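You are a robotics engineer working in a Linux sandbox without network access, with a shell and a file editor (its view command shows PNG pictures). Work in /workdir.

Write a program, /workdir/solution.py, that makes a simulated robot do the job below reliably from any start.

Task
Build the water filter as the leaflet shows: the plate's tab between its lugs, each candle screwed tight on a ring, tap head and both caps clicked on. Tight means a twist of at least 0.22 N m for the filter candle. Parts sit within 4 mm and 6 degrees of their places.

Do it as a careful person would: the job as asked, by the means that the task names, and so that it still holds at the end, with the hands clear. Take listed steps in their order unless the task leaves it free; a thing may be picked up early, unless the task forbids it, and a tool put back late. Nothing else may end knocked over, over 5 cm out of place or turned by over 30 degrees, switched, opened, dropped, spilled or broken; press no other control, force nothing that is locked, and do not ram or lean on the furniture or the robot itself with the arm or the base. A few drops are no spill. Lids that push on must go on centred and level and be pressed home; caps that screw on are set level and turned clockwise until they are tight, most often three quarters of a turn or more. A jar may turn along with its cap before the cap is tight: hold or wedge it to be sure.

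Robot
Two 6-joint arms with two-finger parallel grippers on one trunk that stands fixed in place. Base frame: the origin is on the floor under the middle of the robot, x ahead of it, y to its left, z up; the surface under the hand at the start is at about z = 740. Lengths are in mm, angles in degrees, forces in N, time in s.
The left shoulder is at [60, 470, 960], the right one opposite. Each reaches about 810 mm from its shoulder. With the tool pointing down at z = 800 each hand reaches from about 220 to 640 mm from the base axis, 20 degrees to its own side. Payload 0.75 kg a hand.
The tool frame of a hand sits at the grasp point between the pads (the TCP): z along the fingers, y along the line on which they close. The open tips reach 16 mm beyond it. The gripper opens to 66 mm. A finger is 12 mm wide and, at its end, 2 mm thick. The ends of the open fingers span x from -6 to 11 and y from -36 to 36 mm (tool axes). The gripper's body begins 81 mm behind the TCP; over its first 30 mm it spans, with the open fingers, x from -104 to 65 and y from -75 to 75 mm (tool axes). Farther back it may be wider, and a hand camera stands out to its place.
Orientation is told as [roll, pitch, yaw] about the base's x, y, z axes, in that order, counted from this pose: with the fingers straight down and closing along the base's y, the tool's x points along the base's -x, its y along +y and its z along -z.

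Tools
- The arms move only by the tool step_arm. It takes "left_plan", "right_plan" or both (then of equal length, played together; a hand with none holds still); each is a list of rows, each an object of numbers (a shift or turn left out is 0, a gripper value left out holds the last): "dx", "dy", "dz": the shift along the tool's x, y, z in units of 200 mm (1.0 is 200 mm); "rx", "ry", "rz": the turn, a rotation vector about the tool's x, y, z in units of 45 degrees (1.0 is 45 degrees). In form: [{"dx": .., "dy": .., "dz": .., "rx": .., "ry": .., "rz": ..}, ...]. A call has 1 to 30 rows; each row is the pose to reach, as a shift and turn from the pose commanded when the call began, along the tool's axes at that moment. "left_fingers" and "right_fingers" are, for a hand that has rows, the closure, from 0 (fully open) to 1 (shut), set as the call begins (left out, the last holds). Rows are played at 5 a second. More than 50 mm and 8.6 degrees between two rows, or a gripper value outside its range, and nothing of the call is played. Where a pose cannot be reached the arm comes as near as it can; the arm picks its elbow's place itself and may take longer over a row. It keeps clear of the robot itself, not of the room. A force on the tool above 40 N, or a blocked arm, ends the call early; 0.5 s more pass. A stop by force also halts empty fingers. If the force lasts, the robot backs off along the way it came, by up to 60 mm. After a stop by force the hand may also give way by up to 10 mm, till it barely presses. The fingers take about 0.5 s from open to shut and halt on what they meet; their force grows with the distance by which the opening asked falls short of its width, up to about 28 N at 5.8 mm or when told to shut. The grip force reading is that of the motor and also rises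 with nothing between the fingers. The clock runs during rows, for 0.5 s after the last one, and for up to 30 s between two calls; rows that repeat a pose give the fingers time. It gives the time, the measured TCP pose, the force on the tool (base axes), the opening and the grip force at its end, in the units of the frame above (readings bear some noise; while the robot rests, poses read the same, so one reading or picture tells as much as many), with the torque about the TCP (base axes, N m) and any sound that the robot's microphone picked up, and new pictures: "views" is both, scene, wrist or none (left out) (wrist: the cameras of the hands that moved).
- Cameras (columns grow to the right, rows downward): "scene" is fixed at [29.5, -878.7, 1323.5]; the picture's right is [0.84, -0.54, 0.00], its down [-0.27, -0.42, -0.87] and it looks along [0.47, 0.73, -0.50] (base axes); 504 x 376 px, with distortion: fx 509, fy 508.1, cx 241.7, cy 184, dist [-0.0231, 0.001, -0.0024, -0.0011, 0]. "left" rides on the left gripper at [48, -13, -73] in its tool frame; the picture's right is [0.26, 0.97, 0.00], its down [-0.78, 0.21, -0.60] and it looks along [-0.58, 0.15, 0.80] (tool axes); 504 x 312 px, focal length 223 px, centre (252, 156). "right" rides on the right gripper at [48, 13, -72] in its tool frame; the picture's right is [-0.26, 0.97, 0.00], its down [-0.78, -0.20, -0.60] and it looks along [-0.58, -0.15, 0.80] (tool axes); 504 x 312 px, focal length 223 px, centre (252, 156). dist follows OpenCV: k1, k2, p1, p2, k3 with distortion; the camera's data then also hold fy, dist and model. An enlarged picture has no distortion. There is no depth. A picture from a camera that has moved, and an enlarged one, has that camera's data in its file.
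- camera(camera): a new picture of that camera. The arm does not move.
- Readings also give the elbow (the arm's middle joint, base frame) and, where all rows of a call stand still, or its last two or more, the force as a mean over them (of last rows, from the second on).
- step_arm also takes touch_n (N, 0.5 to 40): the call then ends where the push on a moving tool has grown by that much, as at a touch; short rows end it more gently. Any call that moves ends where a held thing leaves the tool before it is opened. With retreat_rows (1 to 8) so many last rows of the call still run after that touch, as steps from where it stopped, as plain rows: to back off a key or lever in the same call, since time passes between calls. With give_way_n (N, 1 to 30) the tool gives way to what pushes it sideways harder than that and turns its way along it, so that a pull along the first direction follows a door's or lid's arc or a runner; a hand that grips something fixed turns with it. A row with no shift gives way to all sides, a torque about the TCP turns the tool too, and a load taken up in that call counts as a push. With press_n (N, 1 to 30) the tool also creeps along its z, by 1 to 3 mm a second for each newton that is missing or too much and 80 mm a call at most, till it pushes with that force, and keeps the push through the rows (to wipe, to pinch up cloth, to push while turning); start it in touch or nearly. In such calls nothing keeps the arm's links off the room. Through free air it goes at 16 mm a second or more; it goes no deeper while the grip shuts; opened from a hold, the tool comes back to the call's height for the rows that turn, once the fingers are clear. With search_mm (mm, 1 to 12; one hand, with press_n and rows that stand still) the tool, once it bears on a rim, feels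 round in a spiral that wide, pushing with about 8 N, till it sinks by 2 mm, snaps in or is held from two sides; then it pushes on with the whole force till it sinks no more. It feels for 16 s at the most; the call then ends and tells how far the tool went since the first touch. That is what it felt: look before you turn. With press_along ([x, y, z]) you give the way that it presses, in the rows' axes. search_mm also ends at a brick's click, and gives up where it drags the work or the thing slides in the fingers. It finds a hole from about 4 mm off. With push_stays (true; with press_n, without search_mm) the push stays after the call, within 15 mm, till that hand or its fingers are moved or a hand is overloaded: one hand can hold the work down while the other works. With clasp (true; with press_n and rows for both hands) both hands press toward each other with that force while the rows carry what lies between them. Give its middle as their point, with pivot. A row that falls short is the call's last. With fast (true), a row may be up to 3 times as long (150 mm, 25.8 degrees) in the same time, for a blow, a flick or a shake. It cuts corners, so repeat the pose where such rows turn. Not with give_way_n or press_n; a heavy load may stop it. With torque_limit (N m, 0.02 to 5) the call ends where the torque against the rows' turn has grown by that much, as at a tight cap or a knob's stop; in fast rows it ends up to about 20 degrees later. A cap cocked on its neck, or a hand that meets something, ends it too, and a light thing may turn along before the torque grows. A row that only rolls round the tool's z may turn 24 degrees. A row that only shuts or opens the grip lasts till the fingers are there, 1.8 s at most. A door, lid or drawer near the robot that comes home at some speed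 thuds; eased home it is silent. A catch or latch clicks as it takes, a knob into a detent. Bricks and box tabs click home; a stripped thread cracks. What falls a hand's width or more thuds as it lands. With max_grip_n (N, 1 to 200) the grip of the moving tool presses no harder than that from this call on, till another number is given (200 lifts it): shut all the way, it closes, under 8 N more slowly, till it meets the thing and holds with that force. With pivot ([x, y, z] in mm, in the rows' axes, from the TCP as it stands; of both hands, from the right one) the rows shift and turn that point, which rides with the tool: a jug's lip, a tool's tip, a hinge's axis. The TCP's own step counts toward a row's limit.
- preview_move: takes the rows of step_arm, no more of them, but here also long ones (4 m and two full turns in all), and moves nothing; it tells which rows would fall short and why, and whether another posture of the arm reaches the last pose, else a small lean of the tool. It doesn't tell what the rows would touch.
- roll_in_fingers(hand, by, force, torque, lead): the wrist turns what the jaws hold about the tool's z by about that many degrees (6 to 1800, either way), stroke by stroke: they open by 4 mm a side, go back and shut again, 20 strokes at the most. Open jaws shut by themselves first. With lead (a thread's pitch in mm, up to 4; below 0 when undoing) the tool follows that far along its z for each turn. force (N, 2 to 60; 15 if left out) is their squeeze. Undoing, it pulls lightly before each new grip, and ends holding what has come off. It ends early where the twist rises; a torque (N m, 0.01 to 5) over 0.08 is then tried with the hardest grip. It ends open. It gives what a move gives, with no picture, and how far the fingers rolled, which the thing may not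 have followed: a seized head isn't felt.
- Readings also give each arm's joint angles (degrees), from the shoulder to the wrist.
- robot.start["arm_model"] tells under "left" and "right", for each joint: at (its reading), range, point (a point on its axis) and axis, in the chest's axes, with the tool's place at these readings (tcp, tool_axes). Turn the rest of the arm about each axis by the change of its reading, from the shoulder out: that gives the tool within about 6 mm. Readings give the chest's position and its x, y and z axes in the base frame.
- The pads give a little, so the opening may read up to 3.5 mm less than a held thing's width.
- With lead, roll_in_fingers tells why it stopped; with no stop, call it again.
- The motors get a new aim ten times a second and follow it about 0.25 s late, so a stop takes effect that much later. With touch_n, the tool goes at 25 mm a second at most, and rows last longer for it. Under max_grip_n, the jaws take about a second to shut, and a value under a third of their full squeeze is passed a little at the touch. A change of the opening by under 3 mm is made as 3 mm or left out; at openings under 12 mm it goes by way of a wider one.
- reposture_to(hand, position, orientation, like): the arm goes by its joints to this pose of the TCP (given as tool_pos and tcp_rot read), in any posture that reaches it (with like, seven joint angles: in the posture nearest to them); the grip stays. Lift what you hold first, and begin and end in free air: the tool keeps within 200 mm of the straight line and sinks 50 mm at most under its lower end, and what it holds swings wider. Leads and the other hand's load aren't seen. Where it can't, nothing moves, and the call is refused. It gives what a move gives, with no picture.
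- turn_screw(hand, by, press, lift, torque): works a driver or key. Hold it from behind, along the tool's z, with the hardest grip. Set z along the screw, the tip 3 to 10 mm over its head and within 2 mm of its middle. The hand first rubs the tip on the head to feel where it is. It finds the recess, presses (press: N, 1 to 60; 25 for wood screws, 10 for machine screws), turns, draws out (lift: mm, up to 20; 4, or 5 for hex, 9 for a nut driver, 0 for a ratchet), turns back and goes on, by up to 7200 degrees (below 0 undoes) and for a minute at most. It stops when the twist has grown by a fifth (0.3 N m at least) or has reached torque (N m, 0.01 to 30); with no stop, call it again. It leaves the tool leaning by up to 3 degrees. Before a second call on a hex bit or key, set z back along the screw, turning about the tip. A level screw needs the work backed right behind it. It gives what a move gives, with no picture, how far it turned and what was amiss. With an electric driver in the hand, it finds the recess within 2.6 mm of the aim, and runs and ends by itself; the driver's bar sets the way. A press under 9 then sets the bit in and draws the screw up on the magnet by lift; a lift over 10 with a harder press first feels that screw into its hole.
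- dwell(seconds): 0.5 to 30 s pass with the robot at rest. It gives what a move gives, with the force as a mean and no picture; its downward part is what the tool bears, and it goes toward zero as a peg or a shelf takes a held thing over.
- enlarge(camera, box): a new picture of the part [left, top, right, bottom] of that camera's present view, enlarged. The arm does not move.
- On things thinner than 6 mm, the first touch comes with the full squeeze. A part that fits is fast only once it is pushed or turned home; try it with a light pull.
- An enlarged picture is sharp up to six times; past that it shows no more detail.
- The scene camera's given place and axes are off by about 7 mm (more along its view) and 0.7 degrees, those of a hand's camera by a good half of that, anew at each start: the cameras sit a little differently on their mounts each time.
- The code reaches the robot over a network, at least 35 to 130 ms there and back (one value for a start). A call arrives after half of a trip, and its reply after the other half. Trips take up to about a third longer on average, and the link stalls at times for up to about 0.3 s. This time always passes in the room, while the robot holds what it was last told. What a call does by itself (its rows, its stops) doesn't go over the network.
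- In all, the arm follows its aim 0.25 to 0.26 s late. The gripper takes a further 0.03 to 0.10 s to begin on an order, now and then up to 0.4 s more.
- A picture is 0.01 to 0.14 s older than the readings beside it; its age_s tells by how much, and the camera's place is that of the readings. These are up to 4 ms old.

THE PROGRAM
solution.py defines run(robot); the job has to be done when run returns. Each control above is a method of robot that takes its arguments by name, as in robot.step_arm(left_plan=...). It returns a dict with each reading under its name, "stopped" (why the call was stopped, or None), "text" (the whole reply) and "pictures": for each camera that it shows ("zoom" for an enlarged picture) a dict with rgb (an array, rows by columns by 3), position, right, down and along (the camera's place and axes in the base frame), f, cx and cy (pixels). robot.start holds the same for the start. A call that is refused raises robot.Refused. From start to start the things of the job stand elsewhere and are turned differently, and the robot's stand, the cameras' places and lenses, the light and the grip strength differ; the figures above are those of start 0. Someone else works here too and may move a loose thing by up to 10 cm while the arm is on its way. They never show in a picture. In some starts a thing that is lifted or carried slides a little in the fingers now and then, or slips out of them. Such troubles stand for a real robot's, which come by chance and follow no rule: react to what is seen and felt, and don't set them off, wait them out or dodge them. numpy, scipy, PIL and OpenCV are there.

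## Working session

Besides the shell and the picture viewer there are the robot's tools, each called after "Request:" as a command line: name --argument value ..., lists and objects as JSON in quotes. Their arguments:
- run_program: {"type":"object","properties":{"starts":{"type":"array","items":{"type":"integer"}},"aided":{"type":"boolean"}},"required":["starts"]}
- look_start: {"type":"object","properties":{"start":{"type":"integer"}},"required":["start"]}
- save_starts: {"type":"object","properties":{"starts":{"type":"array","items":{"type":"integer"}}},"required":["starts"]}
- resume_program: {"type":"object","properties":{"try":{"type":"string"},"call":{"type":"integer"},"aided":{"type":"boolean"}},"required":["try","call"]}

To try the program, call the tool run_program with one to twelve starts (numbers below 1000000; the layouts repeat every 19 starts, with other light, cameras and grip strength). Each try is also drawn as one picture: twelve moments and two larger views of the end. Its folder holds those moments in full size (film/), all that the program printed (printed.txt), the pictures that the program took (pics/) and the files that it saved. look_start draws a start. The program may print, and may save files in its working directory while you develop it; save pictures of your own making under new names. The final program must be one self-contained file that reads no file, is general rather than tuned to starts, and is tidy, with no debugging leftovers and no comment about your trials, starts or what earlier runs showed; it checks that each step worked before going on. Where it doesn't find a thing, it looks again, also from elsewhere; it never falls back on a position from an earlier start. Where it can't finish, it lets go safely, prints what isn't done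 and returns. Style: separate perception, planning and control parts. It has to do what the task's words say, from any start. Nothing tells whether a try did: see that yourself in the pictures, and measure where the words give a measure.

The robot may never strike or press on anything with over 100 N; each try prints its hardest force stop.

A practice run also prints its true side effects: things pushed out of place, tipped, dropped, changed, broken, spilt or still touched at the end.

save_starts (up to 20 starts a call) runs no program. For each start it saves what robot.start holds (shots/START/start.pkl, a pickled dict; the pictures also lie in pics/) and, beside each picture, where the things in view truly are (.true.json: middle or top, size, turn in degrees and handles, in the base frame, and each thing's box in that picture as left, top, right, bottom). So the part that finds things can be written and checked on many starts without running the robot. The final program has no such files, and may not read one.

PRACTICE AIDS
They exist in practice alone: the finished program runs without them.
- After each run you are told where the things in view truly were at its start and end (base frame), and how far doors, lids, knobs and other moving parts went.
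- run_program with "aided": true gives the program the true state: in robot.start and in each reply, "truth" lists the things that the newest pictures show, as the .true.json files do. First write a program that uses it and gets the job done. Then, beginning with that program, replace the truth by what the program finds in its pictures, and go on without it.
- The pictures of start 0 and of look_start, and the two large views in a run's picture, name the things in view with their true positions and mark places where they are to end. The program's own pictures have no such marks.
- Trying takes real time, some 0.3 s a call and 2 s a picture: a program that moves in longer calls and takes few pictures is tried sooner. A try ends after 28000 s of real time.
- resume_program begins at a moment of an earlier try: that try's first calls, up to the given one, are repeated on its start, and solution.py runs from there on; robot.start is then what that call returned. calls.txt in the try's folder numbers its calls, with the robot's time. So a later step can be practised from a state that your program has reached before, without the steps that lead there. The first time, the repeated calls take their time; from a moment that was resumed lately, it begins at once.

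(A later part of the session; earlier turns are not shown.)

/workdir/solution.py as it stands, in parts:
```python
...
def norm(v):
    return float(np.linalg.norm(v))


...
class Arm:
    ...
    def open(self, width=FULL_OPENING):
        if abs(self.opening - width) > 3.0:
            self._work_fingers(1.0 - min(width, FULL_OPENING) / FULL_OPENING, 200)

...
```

Request:
run_program --starts '[156,157,158,159,160,161,162,163,164,165,166,167]' --aided false

```text
start 156: the program ran to its end; ended at 1896 s after 1132 calls; force stops 0; side effects: none; picture: runs/075_start156/film.png
truly, at the start (base frame, mm): filter tank middle [568.0, -44.0, 848.0], turned -89.0 degrees; candle plate middle [605.0, 162.0, 780.0], turned -89.0 degrees; sealing ring middle [482.0, -160.0, 762.0], turned -89.0 degrees; sealing ring middle [483.0, -230.0, 762.0], turned -89.0 degrees; sealing ring middle [484.0, -300.0, 762.0], turned -89.0 degrees; filter barrel middle [606.0, -247.0, 819.0], turned 88.0 degrees; filter lid middle [484.0, 356.0, 766.0], turned -91.0 degrees; strainer cup middle [651.0, 355.0, 773.0], turned -50.0 degrees; filter candle middle [660.0, -413.0, 803.0], turned -89.0 degrees; filter candle middle [570.0, -392.0, 776.0], turned -162.0 degrees; filter candle middle [470.0, -415.0, 803.0], turned -89.0 degrees; dust cap middle [438.0, 158.0, 760.0], turned -72.0 degrees; tap head middle [425.0, 50.0, 766.0], turned -89.0 degrees; vent cap middle [413.0, -195.0, 761.0], turned -89.0 degrees; black work board middle [536.0, -44.0, 754.0], turned -89.0 degrees
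truly, at the end (base frame, mm): filter tank middle [429.0, -610.0, 836.0], turned 154.0 degrees; candle plate middle [416.0, -636.0, 944.0], turned 153.0 degrees; filter barrel middle [411.0, -644.0, 1000.0], turned -96.0 degrees; filter lid middle [411.0, -644.0, 1074.0], turned 67.0 degrees; strainer cup middle [412.0, -644.0, 1082.0], turned -146.0 degrees; filter candle middle [386.0, -605.0, 989.0], turned -67.0 degrees; filter candle middle [391.0, -685.0, 989.0], turned 160.0 degrees; dust cap middle [412.0, -644.0, 1101.0], turned 118.0 degrees; tap head middle [469.0, -530.0, 868.0], turned 109.0 degrees
The filter is built.

start 157: the program ran to its end; ended at 2060 s after 1154 calls; force stops 0; side effects: none; picture: runs/075_start157/film.png
truly, at the start (base frame, mm): filter tank middle [521.0, -23.0, 848.0], turned -90.0 degrees; candle plate middle [560.0, 182.0, 780.0], turned -90.0 degrees; sealing ring middle [435.0, -139.0, 762.0], turned -90.0 degrees; sealing ring middle [436.0, -209.0, 762.0], turned -90.0 degrees; sealing ring middle [436.0, -279.0, 762.0], turned -90.0 degrees; filter barrel middle [571.0, -238.0, 819.0], turned -90.0 degrees; filter lid middle [445.0, 384.0, 766.0], turned 12.0 degrees; strainer cup middle [612.0, 336.0, 773.0], turned 158.0 degrees; filter candle middle [611.0, -393.0, 803.0], turned -90.0 degrees; filter candle middle [516.0, -393.0, 803.0], turned -90.0 degrees; filter candle middle [421.0, -394.0, 803.0], turned -90.0 degrees; dust cap middle [374.0, 161.0, 760.0], turned -90.0 degrees; tap head middle [379.0, 71.0, 766.0], turned -90.0 degrees; vent cap middle [365.0, -174.0, 761.0], turned -90.0 degrees; black work board middle [490.0, -24.0, 754.0], turned -90.0 degrees
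truly, at the end (base frame, mm): filter tank middle [388.0, -604.0, 836.0], turned -156.0 degrees; candle plate middle [401.0, -629.0, 944.0], turned -156.0 degrees; filter barrel middle [405.0, -638.0, 1000.0], turned -95.0 degrees; filter lid middle [404.0, -637.0, 1074.0], turned -133.0 degrees; strainer cup middle [403.0, -639.0, 1082.0], turned 45.0 degrees; filter candle middle [432.0, -600.0, 989.0], turned -116.0 degrees; filter candle middle [359.0, -633.0, 989.0], turned -147.0 degrees; dust cap middle [403.0, -639.0, 1101.0], turned 140.0 degrees; tap head middle [351.0, -522.0, 868.0], turned 164.0 degrees
While fitting the plate: the right arm stopped: stopped in row 8 (right hand): the held thing left the tool; the commanded pose is now the measured one.
The filter is built.

start 158: the program ran to its end; ended at 2042 s after 1154 calls; force stops 0; side effects: none; picture: runs/075_start158/film.png
truly, at the start (base frame, mm): filter tank middle [511.0, 59.0, 848.0], turned 87.0 degrees; candle plate middle [531.0, 260.0, 780.0], turned -93.0 degrees; sealing ring middle [390.0, -54.0, 762.0], turned -93.0 degrees; sealing ring middle [387.0, -124.0, 762.0], turned -93.0 degrees; sealing ring middle [384.0, -194.0, 762.0], turned -93.0 degrees; filter barrel middle [520.0, -160.0, 819.0], turned -93.0 degrees; filter lid middle [386.0, 392.0, 766.0], turned -93.0 degrees; strainer cup middle [528.0, 423.0, 773.0], turned -175.0 degrees; filter candle middle [553.0, -317.0, 803.0], turned -93.0 degrees; filter candle middle [465.0, -303.0, 776.0], turned -45.0 degrees; filter candle middle [363.0, -308.0, 803.0], turned -93.0 degrees; dust cap middle [344.0, 249.0, 760.0], turned -93.0 degrees; tap head middle [345.0, 158.0, 766.0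], turned -93.0 degrees; vent cap middle [348.0, -73.0, 761.0], turned -92.0 degrees; black work board middle [450.0, 58.0, 754.0], turned -93.0 degrees
truly, at the end (base frame, mm): filter tank middle [441.0, -506.0, 836.0], turned 30.0 degrees; candle plate middle [426.0, -479.0, 944.0], turned 30.0 degrees; filter barrel middle [421.0, -473.0, 1000.0], turned -152.0 degrees; filter lid middle [419.0, -473.0, 1074.0], turned 166.0 degrees; strainer cup middle [420.0, -474.0, 1082.0], turned 73.0 degrees; filter candle middle [398.0, -431.0, 989.0], turned -160.0 degrees; filter candle middle [398.0, -511.0, 989.0], turned -23.0 degrees; filter candle middle [467.0, -471.0, 989.0], turned -176.0 degrees; dust cap middle [420.0, -474.0, 1101.0], turned -152.0 degrees
The filter is built.

start 159: the program ran to its end; ended at 3125 s after 1979 calls; force stops 4, the hardest at 42 N; side effects: none; picture: runs/075_start159/film.png
truly, at the start (base frame, mm): filter tank middle [587.0, 35.0, 848.0], turned -88.0 degrees; candle plate middle [618.0, 241.0, 780.0], turned -88.0 degrees; sealing ring middle [505.0, -84.0, 762.0], turned -88.0 degrees; sealing ring middle [508.0, -154.0, 762.0], turned -88.0 degrees; sealing ring middle [511.0, -224.0, 762.0], turned -88.0 degrees; filter barrel middle [644.0, -178.0, 819.0], turned -88.0 degrees; filter lid middle [462.0, 360.0, 766.0], turned -88.0 degrees; strainer cup middle [681.0, 495.0, 765.0], turned -177.0 degrees; filter candle middle [692.0, -305.0, 776.0], turned 57.0 degrees; filter candle middle [595.0, -335.0, 803.0], turned -88.0 degrees; filter candle middle [500.0, -339.0, 803.0], turned -88.0 degrees; dust cap middle [457.0, 205.0, 760.0], turned 118.0 degrees; tap head middle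 [442.0, 124.0, 766.0], turned -88.0 degrees; vent cap middle [457.0, -122.0, 761.0], turned 87.0 degrees; black work board middle [555.0, 33.0, 754.0], turned -88.0 degrees
truly, at the end (base frame, mm): filter tank middle [468.0, -541.0, 836.0], turned 154.0 degrees; candle plate middle [456.0, -566.0, 944.0], turned 155.0 degrees; filter barrel middle [451.0, -574.0, 1000.0], turned -179.0 degrees; filter lid middle [451.0, -574.0, 1074.0], turned -148.0 degrees; strainer cup middle [451.0, -574.0, 1082.0], turned 72.0 degrees; filter candle middle [426.0, -537.0, 989.0], turned -119.0 degrees; filter candle middle [498.0, -570.0, 989.0], turned -120.0 degrees; dust cap middle [451.0, -574.0, 1101.0], turned 46.0 degrees; tap head middle [507.0, -460.0, 869.0], turned 111.0 degrees
While placing the tank: the tank is not within reach yet.
While placing the tank: the right arm stopped: stopped in row 4 (right hand): the force on the tool passed its limit at 42 N (the readings are from after the stop); the commanded pose is now the measured one.
While placing the tank: the candle is not where it was.
While placing the tank: the right arm stopped: stopped in row 7 (right hand): the force on the tool passed its limit at 40 N (the readings are from after the stop); the commanded pose is now the measured one.
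While placing the tank: the right arm stopped: stopped in row 7 (right hand): the force on the tool passed its limit at 40 N (the readings are from after the stop); the commanded pose is now the measured one.
While placing the tank: the right arm stopped: stopped in row 7 (right hand): the force on the tool passed its limit at 40 N (the readings are from after the stop); the commanded pose is now the measured one.
The filter is built.

start 160: the program ran to its end; ended at 1966 s after 1124 calls; force stops 0; side effects: none; picture: runs/075_start160/film.png
truly, at the start (base frame, mm): filter tank middle [475.0, -18.0, 848.0], turned -90.0 degrees; candle plate middle [514.0, 187.0, 780.0], turned -90.0 degrees; sealing ring middle [388.0, -133.0, 762.0], turned -90.0 degrees; sealing ring middle [388.0, -203.0, 762.0], turned -90.0 degrees; sealing ring middle [389.0, -273.0, 762.0], turned -90.0 degrees; filter barrel middle [547.0, -230.0, 819.0], turned 28.0 degrees; filter lid middle [340.0, 409.0, 764.0], turned -171.0 degrees; strainer cup middle [567.0, 344.0, 773.0], turned -36.0 degrees; filter candle middle [576.0, -384.0, 776.0], turned 111.0 degrees; filter candle middle [469.0, -388.0, 803.0], turned -90.0 degrees; filter candle middle [374.0, -388.0, 803.0], turned -90.0 degrees; dust cap middle [331.0, 154.0, 760.0], turned -54.0 degrees; tap head middle [333.0, 77.0, 766.0], turned -90.0 degrees; vent cap middle [318.0, -168.0, 761.0], turned -90.0 degrees; black work board middle [443.0, -18.0, 754.0], turned -90.0 degrees
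truly, at the end (base frame, mm): filter tank middle [406.0, -601.0, 836.0], turned -174.0 degrees; candle plate middle [409.0, -630.0, 944.0], turned -174.0 degrees; filter barrel middle [410.0, -638.0, 1000.0], turned -35.0 degrees; filter lid middle [409.0, -638.0, 1074.0], turned -54.0 degrees; strainer cup middle [409.0, -639.0, 1082.0], turned -132.0 degrees; filter candle middle [415.0, -685.0, 989.0], turned 158.0 degrees; filter candle middle [368.0, -620.0, 989.0], turned -135.0 degrees; filter candle middle [447.0, -612.0, 989.0], turned -137.0 degrees; dust cap middle [409.0, -639.0, 1101.0], turned -125.0 degrees; tap head middle [396.0, -512.0, 868.0], turned 144.0 degrees; vent cap middle [410.0, -639.0, 971.0], turned -159.0 degrees
The filter is built.

start 161: the program ran to its end; ended at 2108 s after 1237 calls; force stops 0; side effects: none; picture: runs/075_start161/film.png
truly, at the start (base frame, mm): filter tank middle [482.0, 33.0, 848.0], turned -87.0 degrees; candle plate middle [511.0, 240.0, 780.0], turned -87.0 degrees; sealing ring middle [401.0, -86.0, 762.0], turned -87.0 degrees; sealing ring middle [405.0, -156.0, 762.0], turned -87.0 degrees; sealing ring middle [408.0, -226.0, 762.0], turned -87.0 degrees; filter barrel middle [600.0, -166.0, 819.0], turned 170.0 degrees; filter lid middle [354.0, 357.0, 766.0], turned -87.0 degrees; strainer cup middle [506.0, 441.0, 773.0], turned -44.0 degrees; filter candle middle [571.0, -348.0, 776.0], turned 90.0 degrees; filter candle middle [494.0, -337.0, 803.0], turned -87.0 degrees; filter candle middle [399.0, -342.0, 803.0], turned -87.0 degrees; dust cap middle [326.0, 210.0, 760.0], turned -87.0 degrees; tap head middle [336.0, 120.0, 766.0], turned -87.0 degrees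; vent cap middle [333.0, -125.0, 761.0], turned -87.0 degrees; black work board middle [450.0, 31.0, 754.0], turned -87.0 degrees
truly, at the end (base frame, mm): filter tank middle [402.0, -563.0, 836.0], turned -161.0 degrees; candle plate middle [413.0, -593.0, 944.0], turned -160.0 degrees; filter barrel middle [416.0, -601.0, 1000.0], turned 101.0 degrees; filter lid middle [415.0, -599.0, 1074.0], turned 148.0 degrees; strainer cup middle [415.0, -599.0, 1082.0], turned -179.0 degrees; filter candle middle [446.0, -567.0, 989.0], turned -30.0 degrees; filter candle middle [371.0, -594.0, 989.0], turned -64.0 degrees; filter candle middle [432.0, -645.0, 989.0], turned -165.0 degrees; dust cap middle [415.0, -599.0, 1101.0], turned 150.0 degrees; tap head middle [373.0, -479.0, 868.0], turned 158.0 degrees; vent cap middle [416.0, -602.0, 971.0], turned -158.0 degrees
While fitting the plate: the plate does not sit right.
While fitting the dust cap: the dust cap is not between the fingers.
The filter is built.

start 162: the program ran to its end; ended at 2144 s after 1214 calls; force stops 0; side effects: none; picture: runs/075_start162/film.png
truly, at the start (base frame, mm): filter tank middle [594.0, 90.0, 848.0], turned -90.0 degrees; candle plate middle [633.0, 295.0, 780.0], turned -90.0 degrees; sealing ring middle [508.0, -25.0, 762.0], turned -90.0 degrees; sealing ring middle [508.0, -95.0, 762.0], turned -90.0 degrees; sealing ring middle [509.0, -165.0, 762.0], turned -90.0 degrees; filter barrel middle [656.0, -135.0, 819.0], turned 158.0 degrees; filter lid middle [465.0, 507.0, 766.0], turned 163.0 degrees; strainer cup middle [685.0, 507.0, 773.0], turned 39.0 degrees; filter candle middle [684.0, -280.0, 803.0], turned -90.0 degrees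; filter candle middle [596.0, -296.0, 776.0], turned 76.0 degrees; filter candle middle [494.0, -280.0, 803.0], turned -90.0 degrees; dust cap middle [447.0, 274.0, 760.0], turned -90.0 degrees; tap head middle [452.0, 184.0, 766.0], turned -90.0 degrees; vent cap middle [438.0, -61.0, 761.0], turned -90.0 degrees; black work board middle [563.0, 90.0, 754.0], turned -90.0 degrees
truly, at the end (base frame, mm): filter tank middle [451.0, -485.0, 836.0], turned 143.0 degrees; candle plate middle [432.0, -509.0, 944.0], turned 143.0 degrees; filter barrel middle [427.0, -516.0, 1000.0], turned -39.0 degrees; filter lid middle [426.0, -515.0, 1074.0], turned 55.0 degrees; strainer cup middle [427.0, -515.0, 1082.0], turned -84.0 degrees; filter candle middle [472.0, -522.0, 989.0], turned 151.0 degrees; filter candle middle [409.0, -474.0, 989.0], turned 62.0 degrees; filter candle middle [398.0, -553.0, 989.0], turned -91.0 degrees; dust cap middle [427.0, -515.0, 1101.0], turned -152.0 degrees; tap head middle [504.0, -413.0, 868.0], turned 99.0 degrees; vent cap middle [426.0, -516.0, 971.0], turned -127.0 degrees
The filter is built.

start 163: the program ran to its end; ended at 2031 s after 1147 calls; force stops 0; side effects: none; picture: runs/075_start163/film.png
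truly, at the start (base frame, mm): filter tank middle [487.0, 12.0, 848.0], turned -88.0 degrees; candle plate middle [521.0, 218.0, 780.0], turned -88.0 degrees; sealing ring middle [404.0, -106.0, 762.0], turned -88.0 degrees; sealing ring middle [406.0, -176.0, 762.0], turned -88.0 degrees; sealing ring middle [408.0, -246.0, 762.0], turned -88.0 degrees; filter barrel middle [568.0, -195.0, 819.0], turned -110.0 degrees; filter lid middle [366.0, 338.0, 766.0], turned -88.0 degrees; strainer cup middle [532.0, 415.0, 773.0], turned -57.0 degrees; filter candle middle [586.0, -356.0, 803.0], turned -88.0 degrees; filter candle middle [497.0, -345.0, 776.0], turned 0.0 degrees; filter candle middle [396.0, -361.0, 803.0], turned -88.0 degrees; dust cap middle [336.0, 193.0, 760.0], turned -88.0 degrees; tap head middle [343.0, 103.0, 766.0], turned -88.0 degrees; vent cap middle [335.0, -143.0, 761.0], turned -88.0 degrees; black work board middle [456.0, 11.0, 754.0], turned -88.0 degrees
truly, at the end (base frame, mm): filter tank middle [419.0, -567.0, 836.0], turned -167.0 degrees; candle plate middle [426.0, -596.0, 944.0], turned -167.0 degrees; filter barrel middle [428.0, -604.0, 1000.0], turned 110.0 degrees; filter lid middle [427.0, -604.0, 1074.0], turned 160.0 degrees; strainer cup middle [426.0, -604.0, 1082.0], turned 175.0 degrees; filter candle middle [384.0, -591.0, 989.0], turned -68.0 degrees; filter candle middle [438.0, -650.0, 989.0], turned 128.0 degrees; filter candle middle [461.0, -574.0, 989.0], turned -127.0 degrees; dust cap middle [426.0, -604.0, 1101.0], turned 129.0 degrees; tap head middle [400.0, -480.0, 868.0], turned 149.0 degrees; vent cap middle [428.0, -605.0, 971.0], turned -164.0 degrees
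The filter is built.

start 164: the program ran to its end; ended at 2060 s after 1185 calls; force stops 0; side effects: none; picture: runs/075_start164/film.png
truly, at the start (base frame, mm): filter tank middle [536.0, -10.0, 848.0], turned -88.0 degrees; candle plate middle [570.0, 196.0, 780.0], turned -88.0 degrees; sealing ring middle [453.0, -127.0, 762.0], turned -88.0 degrees; sealing ring middle [455.0, -197.0, 762.0], turned -88.0 degrees; sealing ring middle [456.0, -267.0, 762.0], turned -88.0 degrees; filter barrel middle [574.0, -249.0, 819.0], turned 1.0 degrees; filter lid middle [401.0, 404.0, 766.0], turned 177.0 degrees; strainer cup middle [631.0, 361.0, 773.0], turned -143.0 degrees; filter candle middle [635.0, -377.0, 803.0], turned -88.0 degrees; filter candle middle [537.0, -397.0, 776.0], turned 149.0 degrees; filter candle middle [459.0, -382.0, 776.0], turned 85.0 degrees; dust cap middle [384.0, 171.0, 760.0], turned -88.0 degrees; tap head middle [392.0, 81.0, 766.0], turned -88.0 degrees; vent cap middle [397.0, -146.0, 761.0], turned 18.0 degrees; black work board middle [504.0, -10.0, 754.0], turned -88.0 degrees
truly, at the end (base frame, mm): filter tank middle [383.0, -602.0, 836.0], turned -165.0 degrees; candle plate middle [390.0, -629.0, 944.0], turned -165.0 degrees; filter barrel middle [394.0, -639.0, 1000.0], turned -96.0 degrees; filter lid middle [392.0, -638.0, 1074.0], turned 126.0 degrees; strainer cup middle [392.0, -638.0, 1082.0], turned 122.0 degrees; filter candle middle [404.0, -683.0, 989.0], turned -156.0 degrees; filter candle middle [425.0, -606.0, 989.0], turned 36.0 degrees; filter candle middle [348.0, -626.0, 989.0], turned 49.0 degrees; dust cap middle [392.0, -638.0, 1101.0], turned 177.0 degrees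; tap head middle [360.0, -516.0, 868.0], turned 151.0 degrees
The filter is built.

start 165: the program ran to its end; ended at 2046 s after 1158 calls; force stops 0; side effects: none; picture: runs/075_start165/film.png
truly, at the start (base frame, mm): filter tank middle [468.0, -69.0, 848.0], turned -91.0 degrees; candle plate middle [511.0, 136.0, 780.0], turned -91.0 degrees; sealing ring middle [379.0, -182.0, 762.0], turned -91.0 degrees; sealing ring middle [378.0, -252.0, 762.0], turned -91.0 degrees; sealing ring middle [377.0, -322.0, 762.0], turned -91.0 degrees; filter barrel middle [531.0, -261.0, 819.0], turned -87.0 degrees; filter lid middle [363.0, 263.0, 766.0], turned -91.0 degrees; strainer cup middle [499.0, 323.0, 773.0], turned -55.0 degrees; filter candle middle [550.0, -440.0, 803.0], turned -91.0 degrees; filter candle middle [455.0, -438.0, 803.0], turned -91.0 degrees; filter candle middle [360.0, -437.0, 803.0], turned -91.0 degrees; dust cap middle [325.0, 119.0, 760.0], turned -91.0 degrees; tap head middle [328.0, 29.0, 766.0], turned -91.0 degrees; vent cap middle [289.0, -221.0, 761.0], turned 57.0 degrees; black work board middle [436.0, -68.0, 754.0], turned -91.0 degrees; water filter leaflet middle [767.0, 123.0, 873.0], turned -86.0 degrees
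truly, at the end (base frame, mm): filter tank middle [363.0, -644.0, 836.0], turned -173.0 degrees; candle plate middle [368.0, -674.0, 944.0], turned -173.0 degrees; filter barrel middle [368.0, -682.0, 1000.0], turned -56.0 degrees; filter lid middle [366.0, -681.0, 1074.0], turned -144.0 degrees; strainer cup middle [366.0, -682.0, 1082.0], turned 176.0 degrees; filter candle middle [327.0, -665.0, 989.0], turned -145.0 degrees; filter candle middle [406.0, -655.0, 989.0], turned -65.0 degrees; filter candle middle [375.0, -728.0, 989.0], turned -167.0 degrees; dust cap middle [366.0, -682.0, 1101.0], turned 171.0 degrees; tap head middle [352.0, -555.0, 868.0], turned 127.0 degrees; vent cap middle [369.0, -683.0, 971.0], turned 63.0 degrees
While fitting the barrel: the barrel has slid between the fingers.
The filter is built.

start 166: the program ran to its end; ended at 1961 s after 1122 calls; force stops 0; side effects: none; picture: runs/075_start166/film.png
truly, at the start (base frame, mm): filter tank middle [464.0, -23.0, 848.0], turned -89.0 degrees; candle plate middle [501.0, 182.0, 780.0], turned -89.0 degrees; sealing ring middle [378.0, -139.0, 762.0], turned -89.0 degrees; sealing ring middle [379.0, -209.0, 762.0], turned -89.0 degrees; sealing ring middle [380.0, -279.0, 762.0], turned -89.0 degrees; filter barrel middle [507.0, -258.0, 819.0], turned 0.0 degrees; filter lid middle [369.0, 413.0, 764.0], turned -70.0 degrees; strainer cup middle [585.0, 420.0, 767.0], turned -110.0 degrees; filter candle middle [556.0, -392.0, 803.0], turned -89.0 degrees; filter candle middle [461.0, -393.0, 803.0], turned -89.0 degrees; filter candle middle [366.0, -394.0, 803.0], turned -89.0 degrees; dust cap middle [316.0, 178.0, 760.0], turned 0.0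 degrees; tap head middle [321.0, 71.0, 766.0], turned -89.0 degrees; vent cap middle [324.0, -186.0, 761.0], turned 75.0 degrees; black work board middle [432.0, -23.0, 754.0], turned -89.0 degrees
truly, at the end (base frame, mm): filter tank middle [389.0, -598.0, 836.0], turned -163.0 degrees; candle plate middle [399.0, -628.0, 944.0], turned -162.0 degrees; filter barrel middle [400.0, -635.0, 1000.0], turned -5.0 degrees; filter lid middle [400.0, -634.0, 1074.0], turned 45.0 degrees; strainer cup middle [399.0, -634.0, 1082.0], turned 71.0 degrees; filter candle middle [357.0, -627.0, 989.0], turned -140.0 degrees; dust cap middle [399.0, -634.0, 1101.0], turned -94.0 degrees; tap head middle [363.0, -513.0, 868.0], turned 153.0 degrees
While fitting the strainer: the strainer is not between the fingers.
The filter is built.

start 167: the program ran to its end; ended at 1945 s after 1144 calls; force stops 0; side effects: none; picture: runs/075_start167/film.png
truly, at the start (base frame, mm): filter tank middle [522.0, 98.0, 848.0], turned -87.0 degrees; candle plate middle [552.0, 305.0, 780.0], turned -87.0 degrees; sealing ring middle [441.0, -21.0, 762.0], turned -87.0 degrees; sealing ring middle [444.0, -91.0, 762.0], turned -87.0 degrees; sealing ring middle [447.0, -160.0, 762.0], turned -87.0 degrees; filter barrel middle [632.0, -133.0, 819.0], turned -91.0 degrees; filter lid middle [396.0, 423.0, 766.0], turned -87.0 degrees; strainer cup middle [600.0, 490.0, 773.0], turned 101.0 degrees; filter candle middle [627.0, -267.0, 803.0], turned -87.0 degrees; filter candle middle [532.0, -272.0, 803.0], turned -87.0 degrees; filter candle middle [438.0, -276.0, 803.0], turned -87.0 degrees; dust cap middle [384.0, 282.0, 760.0], turned 26.0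 degrees; tap head middle [376.0, 187.0, 766.0], turned -87.0 degrees; vent cap middle [373.0, -59.0, 761.0], turned -87.0 degrees; black work board middle [491.0, 97.0, 754.0], turned -87.0 degrees
truly, at the end (base frame, mm): filter tank middle [404.0, -473.0, 836.0], turned -147.0 degrees; candle plate middle [421.0, -498.0, 944.0], turned -147.0 degrees; filter barrel middle [424.0, -505.0, 1000.0], turned 167.0 degrees; filter lid middle [424.0, -506.0, 1074.0], turned 174.0 degrees; strainer cup middle [425.0, -505.0, 1082.0], turned 4.0 degrees; filter candle middle [451.0, -544.0, 989.0], turned -121.0 degrees; filter candle middle [380.0, -508.0, 989.0], turned -123.0 degrees; filter candle middle [446.0, -465.0, 989.0], turned -123.0 degrees; dust cap middle [425.0, -505.0, 1101.0], turned -59.0 degrees; tap head middle [355.0, -398.0, 869.0], turned 170.0 degrees
The filter is built.
```

```bash
cd /workdir && cat chk.py; cat > r075.txt <<'E'
156|429 -610 154|416 -636 153|411 -644|411 -644|412 -644|412 -644|386 -605 391 -685
157|388 -604 -156|401 -629 -156|405 -638|404 -637|403 -639|403 -639|432 -600 359 -633
158|441 -506 30|426 -479 30|421 -473|419 -473|420 -474|420 -474|398 -431 398 -511 467 -471
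159|468 -541 154|456 -566 155|451 -574|451 -574|451 -574|451 -574|426 -537 498 -570
160|406 -601 -174|409 -630 -174|410 -638|409 -638|409 -639|409 -639|415 -685 368 -620 447 -612
161|402 -563 -161|413 -593 -160|416 -601|415 -599|415 -599|415 -599|446 -567 371 -594 432 -645
162|451 -485 143|432 -509 143|427 -516|426 -515|427 -515|427 -515|472 -522 409 -474 398 -553
163|419 -567 -167|426 -596 -167|428 -604|427 -604|426 -604|426 -604|384 -591 438 -650 461 -574
164|383 -602 -165|390 -629 -165|394 -639|392 -638|392 -638|392 -638|404 -683 425 -606 348 -626
165|363 -644 -173|368 -674 -173|368 -682|366 -681|366 -682|366 -682|327 -665 406 -655 375 -728
166|389 -598 -163|399 -628 -162|400 -635|400 -634|399 -634|399 -634|357 -627
167|404 -473 -147|421 -498 -147|424 -505|424 -506|425 -505|425 -505|451 -544 380 -508 446 -465
E
python3 chk.py r075.txt; cmp solution.py built_2300.py && echo same; ls runs/075_start159 runs/075_start159/film
```

```text
"""chk.py FILE: rows 'start | tank x y yaw | plate x y yaw | barrel x y | lid x y | strainer x y | cap x y | candles x y ...' -> offsets from the tank's axis"""
import sys,numpy as np
for l in open(sys.argv[1]):
    s,*f=[np.array(x.split(),float) for x in l.split('|')]
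    u=lambda a:np.array([np.cos(np.radians(a-90)),np.sin(np.radians(a-90))])
    ax=f[0][:2]-37.9*u(f[0][2]); pl=f[1][:2]-8.85*u(f[1][2])
    studs=[ax+46*u(f[0][2]+a) for a in (60,180,300)]
    c=[min(np.linalg.norm(p-q) for q in studs) for p in f[6].reshape(-1,2)]
    print(int(s[0]),'plate %.1f (%.0f deg)'%(np.linalg.norm(pl-ax),f[1][2]-f[0][2]),'barrel/lid/strainer/cap',*['%.1f'%np.linalg.norm(p-ax) for p in f[2:6]],'candles',*['%.1f'%x for x in c])
156 plate 0.4 (-1 deg) barrel/lid/strainer/cap 1.4 1.4 0.4 0.4 candles 1.1 1.3
157 plate 1.9 (0 deg) barrel/lid/strainer/cap 1.7 1.7 0.6 0.6 candles 2.1 1.6
158 plate 1.9 (0 deg) barrel/lid/strainer/cap 1.1 3.1 2.2 2.2 candles 2.6 2.3 2.4
159 plate 1.4 (1 deg) barrel/lid/strainer/cap 1.1 1.1 1.1 1.1 candles 0.3 2.0
160 plate 0.1 (0 deg) barrel/lid/strainer/cap 0.7 1.2 1.0 1.0 candles 0.6 0.1 0.4
161 plate 3.0 (1 deg) barrel/lid/strainer/cap 2.7 0.7 0.7 0.7 candles 3.2 4.3 3.8
162 plate 1.7 (0 deg) barrel/lid/strainer/cap 1.4 2.2 1.2 1.2 candles 2.2 1.6 2.7
163 plate 0.8 (0 deg) barrel/lid/strainer/cap 0.5 0.5 1.5 1.5 candles 0.7 1.3 1.5
164 plate 1.2 (0 deg) barrel/lid/strainer/cap 1.3 1.0 1.0 1.0 candles 0.7 0.3 0.8
165 plate 1.9 (0 deg) barrel/lid/strainer/cap 0.5 1.7 1.7 1.7 candles 2.2 2.0 1.9
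166 plate 2.7 (1 deg) barrel/lid/strainer/cap 0.8 0.3 1.1 1.1 candles 3.6
167 plate 1.3 (0 deg) barrel/lid/strainer/cap 0.7 1.4 0.4 0.4 candles 1.5 1.5 1.3
same
runs/075_start159:
calls.txt
film
film.png
pics
printed.txt
solution.py

runs/075_start159/film:
00_0s.png
01_58s.png
02_150s.png
03_258s.png
04_522s.png
05_796s.png
06_1087s.png
07_1338s.png
08_1827s.png
09_2258s.png
10_2931s.png
11_3125s.png
```

View /workdir/runs/075_start159/film.png

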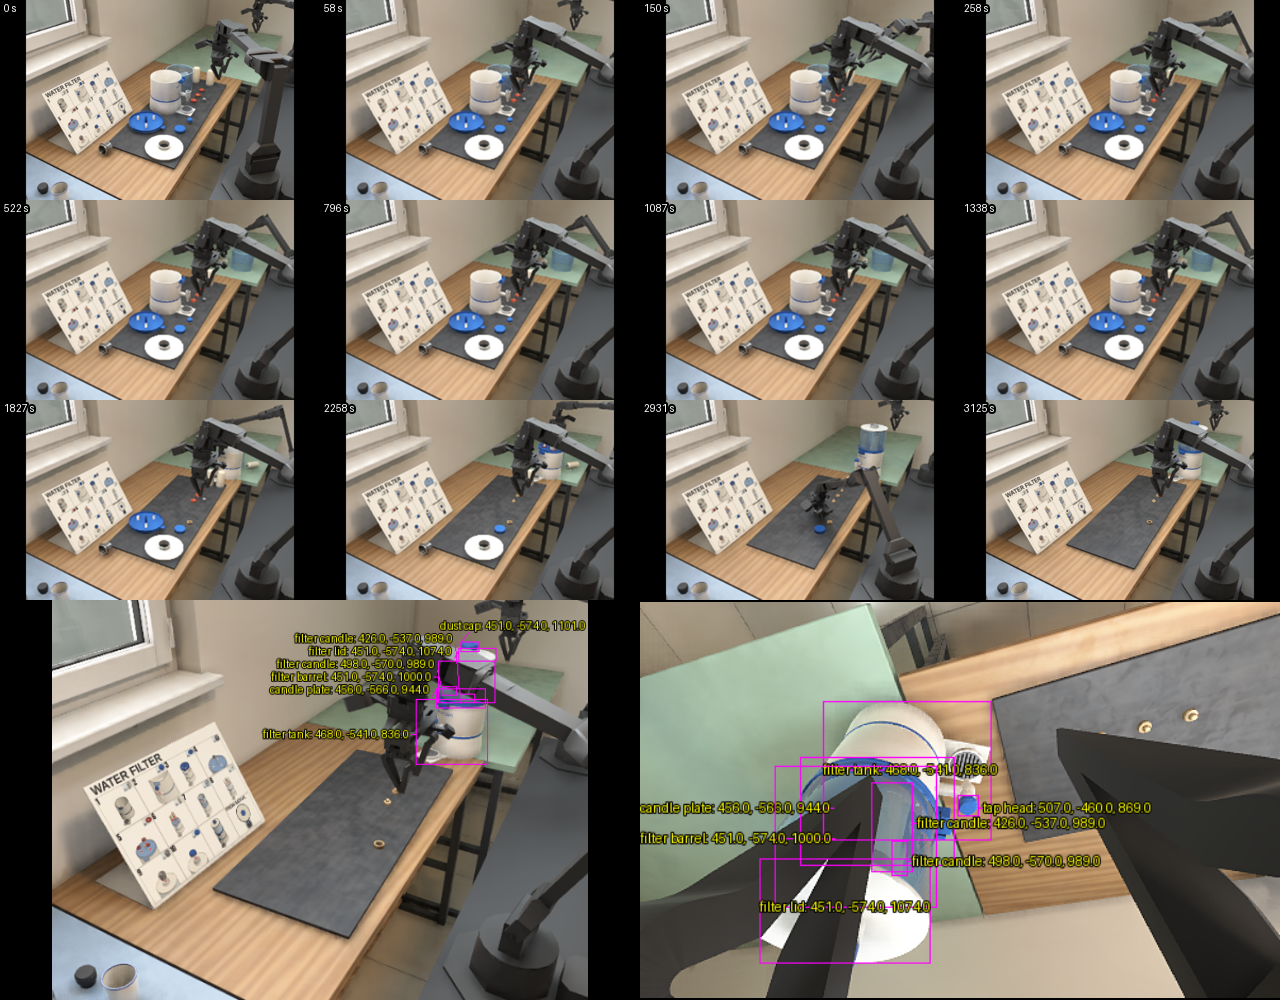

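```bash
cd /workdir && cat runs/075_start159/printed.txt; head -3 runs/075_start159/calls.txt | cut -c1-250; grep -n -i "stop" runs/075_start159/calls.txt | cut -c1-260 | head -20; ls runs/075_start159/pics | wc -l; ls runs/075_start159/pics | head -8
```

```text
While placing the tank: the tank is not within reach yet.
While placing the tank: the right arm stopped: stopped in row 4 (right hand): the force on the tool passed its limit at 42 N (the readings are from after the stop); the commanded pose is now the measured one.
While placing the tank: the candle is not where it was.
While placing the tank: the right arm stopped: stopped in row 7 (right hand): the force on the tool passed its limit at 40 N (the readings are from after the stop); the commanded pose is now the measured one.
While placing the tank: the right arm stopped: stopped in row 7 (right hand): the force on the tool passed its limit at 40 N (the readings are from after the stop); the commanded pose is now the measured one.
While placing the tank: the right arm stopped: stopped in row 7 (right hand): the force on the tool passed its limit at 40 N (the readings are from after the stop); the commanded pose is now the measured one.
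The filter is built.
1 1.9 s step_arm
2 3.2 s step_arm
3 4.0 s reposture_to
1122
000_left.json
000_left.png
000_right.json
000_right.png
000_scene.json
000_scene.png
009_right.json
009_right.png
```

```bash
cd /workdir && python3 - <<'E'
import numpy as np
u=lambda a:np.array([np.cos(np.radians(a-90)),np.sin(np.radians(a-90))])
for l in open('r075.txt'):
    s,*f=[np.array(x.split(),float) for x in l.split('|')]
    pl=f[1][:2]-8.85*u(f[1][2])
    studs=[pl+46*u(f[1][2]+a) for a in (60,180,300)]
    print(int(s[0]),'candles from the studs of the plate as it lies',*['%.1f'%min(np.linalg.norm(p-q) for q in studs) for p in f[6].reshape(-1,2)])
E
sed -n '/^class Job/,$p' solution.py | head -330
```

```text
156 candles from the studs of the plate as it lies 1.0 0.2
157 candles from the studs of the plate as it lies 0.4 0.7
158 candles from the studs of the plate as it lies 0.8 0.6 0.7
159 candles from the studs of the plate as it lies 0.7 0.1
160 candles from the studs of the plate as it lies 0.5 0.1 0.3
161 candles from the studs of the plate as it lies 1.0 0.7 0.5
162 candles from the studs of the plate as it lies 0.5 0.4 1.0
163 candles from the studs of the plate as it lies 0.2 0.7 1.0
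164 candles from the studs of the plate as it lies 1.0 1.0 0.4
165 candles from the studs of the plate as it lies 0.3 0.2 0.5
166 candles from the studs of the plate as it lies 0.3
167 candles from the studs of the plate as it lies 0.1 0.2 0.9
class Job(Worker):
    """The leaflet's steps, each of which is checked and tried again if need be."""

    def steps(self):
        return ([(f"calibrating the {arm.side} arm", functools.partial(self.calibrate, arm)) for arm in self.arms]
                + [("finding the parts", self.survey), ("placing the tank", self.place_tank)]
                + [(f"fitting the {seat.kind}", functools.partial(self.install, seat)) for seat in LEAFLET])

    def next_move(self, parts, goal):
        """The first of some parts that an arm can bring nearer to the goal, and the transfer that does so."""
        for part in parts:
            self.review(part)
            transfer = next_transfer(self.room, self.arms, self.right, part, goal)
            if transfer is None and part.kind == "barrel" and part.lean > 45.0:
                part.swap_ends()
                transfer = next_transfer(self.room, self.arms, self.right, part, goal)
            if transfer is not None:
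                return part, transfer
        self.make_room(parts[0])
        raise Setback(f"no arm could take the {parts[0].kind} where it was")

    def make_room(self, part):
        """Moves one of a part's neighbours away from it, or else the part away from them."""
        room = self.room
        by_tank = norm((part.centre - place_of(room.the("tank").pose))[:2]) < 150.0
        if by_tank and self.shove(part):
            return
        for other in crowding(room, part):
            self.review(other)
            room.reserved = [*room.reserved, (HAND_ROOM, pose(part.centre))]
            transfer = next_transfer(room, self.arms, self.right, other, None)
            room.reserved.pop()
            if transfer is not None:
                self.pick(transfer.arm, other, transfer.grasp)
                self.set_down(transfer.arm, transfer.goal)
                return
        if not by_tank:
            self.shove(part)

    def clear_lane(self, lane):
        """Moves a part that is in the tank's way, or stands up a tall one that might roll; tells whether it did."""
        room, blockers = self.room, lane.blockers()
        room.reserved = lane.ground_taken()
        rolling = [part for part in room.parts if is_tall(part.shape) and part.lean > 45.0]
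        parts = sorted({*blockers, *rolling},
                       key=lambda part: (part not in rolling, -part.shape.size, span(self.right, part.centre)))
        if parts:
            part, transfer = self.next_move(parts, None)
            self.pick(transfer.arm, part, transfer.grasp)
            self.set_down(transfer.arm, transfer.goal)
        return bool(parts)

    def place_tank(self):
        """Slides the tank to where the right arm can reach all over it with the fingers pointing down."""
        room, tank = self.room, self.room.the("tank")
        for _ in range(16):
            if is_building_site(room, self.right, tank):
                room.reserved = ()
                return self.study_filter()
            lane = Lane(room, self.right, self.arms)
            if not self.clear_lane(lane):
                self.drag(*lane.next_drag(self.arms))
                self.review(tank)
                self.take_rest(tank)
        raise Setback("the tank is not within reach yet")

    def fetch(self, seat):
        """Gets a part for a seat into the right hand, by way of rests on the board if need be."""
        room = self.room
        for _ in range(5):
            parts = sorted((part for part in room.of_kind(seat.kind) if not part.seat),
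                           key=lambda part: span(self.right, part.centre) + 3.0 * min(part.lean, 20.0) ** 2)
            goal = seat_goal(room, seat)
            part, transfer = self.next_move(parts, goal)
            self.pick(transfer.arm, part, transfer.grasp, seat.rise if misfit(room, part, seat)[0] < 60.0 else 0.0)
            if transfer.goal is goal:
                return part
            self.set_down(transfer.arm, transfer.goal)
        raise Setback(f"the {seat.kind} is not within reach yet")

    def fit(self, part, seat):
        """Puts a part into its seat, or goes on with one that has entered it; returns it and whether it went fast."""
        room, arm = self.room, self.right
        entered = part is not None and seat.catch > 0.0
        last_candle = seat.screws and sum(not candle.seat for candle in room.of_kind("candle")) == 1
        if last_candle or seat.kind in ("barrel", "dust cap"):
            self.study_filter()
        if entered:
            self.take_hold(arm, part, grasp_in_seat(room, arm, part, seat))
            home = shifted(arm.tool, -UP * max(misfit(room, part, seat)[1] - 1.5, 0.0))
        else:
            part = self.fetch(seat)
            home = self.insert(arm, seat)
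        axis = axis_of(room.seat_pose(seat))
        try:
            if seat.screws:
                centred = self.screw(arm, home, axis, 0.0 if entered else THREAD)
                if last_candle:
                    self.centre_plate(arm, centred)
                arm.open(arm.grasp.width + 10.0)
            elif entered:
                self.press(arm, axis)
            if seat.kind in PLAY and (arm.clicked or not seat.clicks):
                self.centre_on_tank(arm, seat)
            return part, seat.screws or seat.clicks and arm.clicked
        finally:
            if arm.held is not None:
                self.let_go(arm, slid(room.seat_pose(seat), arm.tool @ arm.in_hand), LOOSE)

    def install(self, seat):
        """Fills a seat, and makes sure that the part sits well in it."""
        room, fast = self.room, False
        part = next((part for part in room.of_kind(seat.kind) if not part.seat and has_entered(room, part, seat)), None)
        if part is None or seat.catch > 0.0 or not sits_well(room, part, seat, fast):
            part, fast = self.fit(part, seat)
        if not self.inspect(self.right, part) and not fast:
            part.lost = True
            raise Setback(f"the {seat.kind} does not show in its place")
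        if not sits_well(room, part, seat, fast) or seat.clicks and not fast and misfit(room, part, seat)[1] > 0.7:
            raise Setback(f"the {seat.kind} does not sit right")
        part.seat = seat
        part.rests_like(room.seat_pose(seat), SEATED)
        self.watcher.calibration.solve()

    def free_hands(self):
        """Gets both hands empty and clear of things."""
        for arm in self.arms:
            if arm.held is not None:
                with contextlib.suppress(Setback):
                    self.check_grip(arm)
            if arm not in self.parked:
                self.back_off(arm)
            if arm.held is not None:
                self.put_away(arm)

    def persist(self, name, step):
        """Tries a step till it works; tells whether it did."""
        for attempt in range(ATTEMPTS):
            try:
                if attempt:
                    self.free_hands()
                    if self.room.board is not None:
                        self.find_lost()
                step()
                return True
            except (Setback, self.right.robot.Refused) as setback:
                print(f"While {name}: {setback}.")
        return False

    def withdraw(self):
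        """Leaves whatever the hands hold on a support, and parks them."""
        for arm in self.arms:
            for action in (lambda arm: self.free_hands(), lambda arm: arm.held and self.let_down(arm), self.park):
                with contextlib.suppress(Setback, arm.robot.Refused):
                    action(arm)


def run(robot):
    job = Job(robot)
    steps = job.steps()
    while steps and job.persist(*steps[0]):
        steps.pop(0)
    job.withdraw()
    print("Not done: " + ", ".join(name for name, _ in steps) + "." if steps else "The filter is built.")
```

```bash
cd /workdir && python3 - <<'E'
import json,glob,os,re
from PIL import Image, ImageDraw
d='runs/075_start159'
calls={int(l.split()[0]):l.strip() for l in open(d+'/calls.txt')}
print(len(calls))
sc=sorted(glob.glob(d+'/pics/*_scene.png'),key=lambda p:int(os.path.basename(p).split('_')[0]))
print([(int(os.path.basename(p).split('_')[0])) for p in sc])
rt=sorted(glob.glob(d+'/pics/*_right.png'),key=lambda p:int(os.path.basename(p).split('_')[0]))
print(len(rt))
print(open(rt[5].replace('.png','.json')).read()[:600])
for k in range(1,1100,60): print(calls[k])
E
```

```text
1979
[0]
163
{"position": [486.8, -288.4, 1077.7], "right": [-0.0942, 0.9938, 0.0604], "down": [0.7966, 0.0388, 0.6033], "along": [0.5972, 0.1049, -0.7952], "f": 223.1, "cx": 252.0, "cy": 156.0, "age_s": 0.026}
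1 1.9 s step_arm
61 122.1 s camera
121 293.4 s enlarge
181 440.3 s step_arm
241 521.7 s step_arm
301 602.5 s step_arm
361 676.3 s camera
421 755.5 s camera
481 832.1 s step_arm
541 910.4 s camera
601 987.6 s camera
661 1062.2 s step_arm
721 1142.1 s enlarge
781 1217.0 s camera
841 1293.5 s step_arm
901 1367.4 s camera
961 1461.2 s camera
1021 1560.3 s step_arm
1081 1657.8 s step_arm
```

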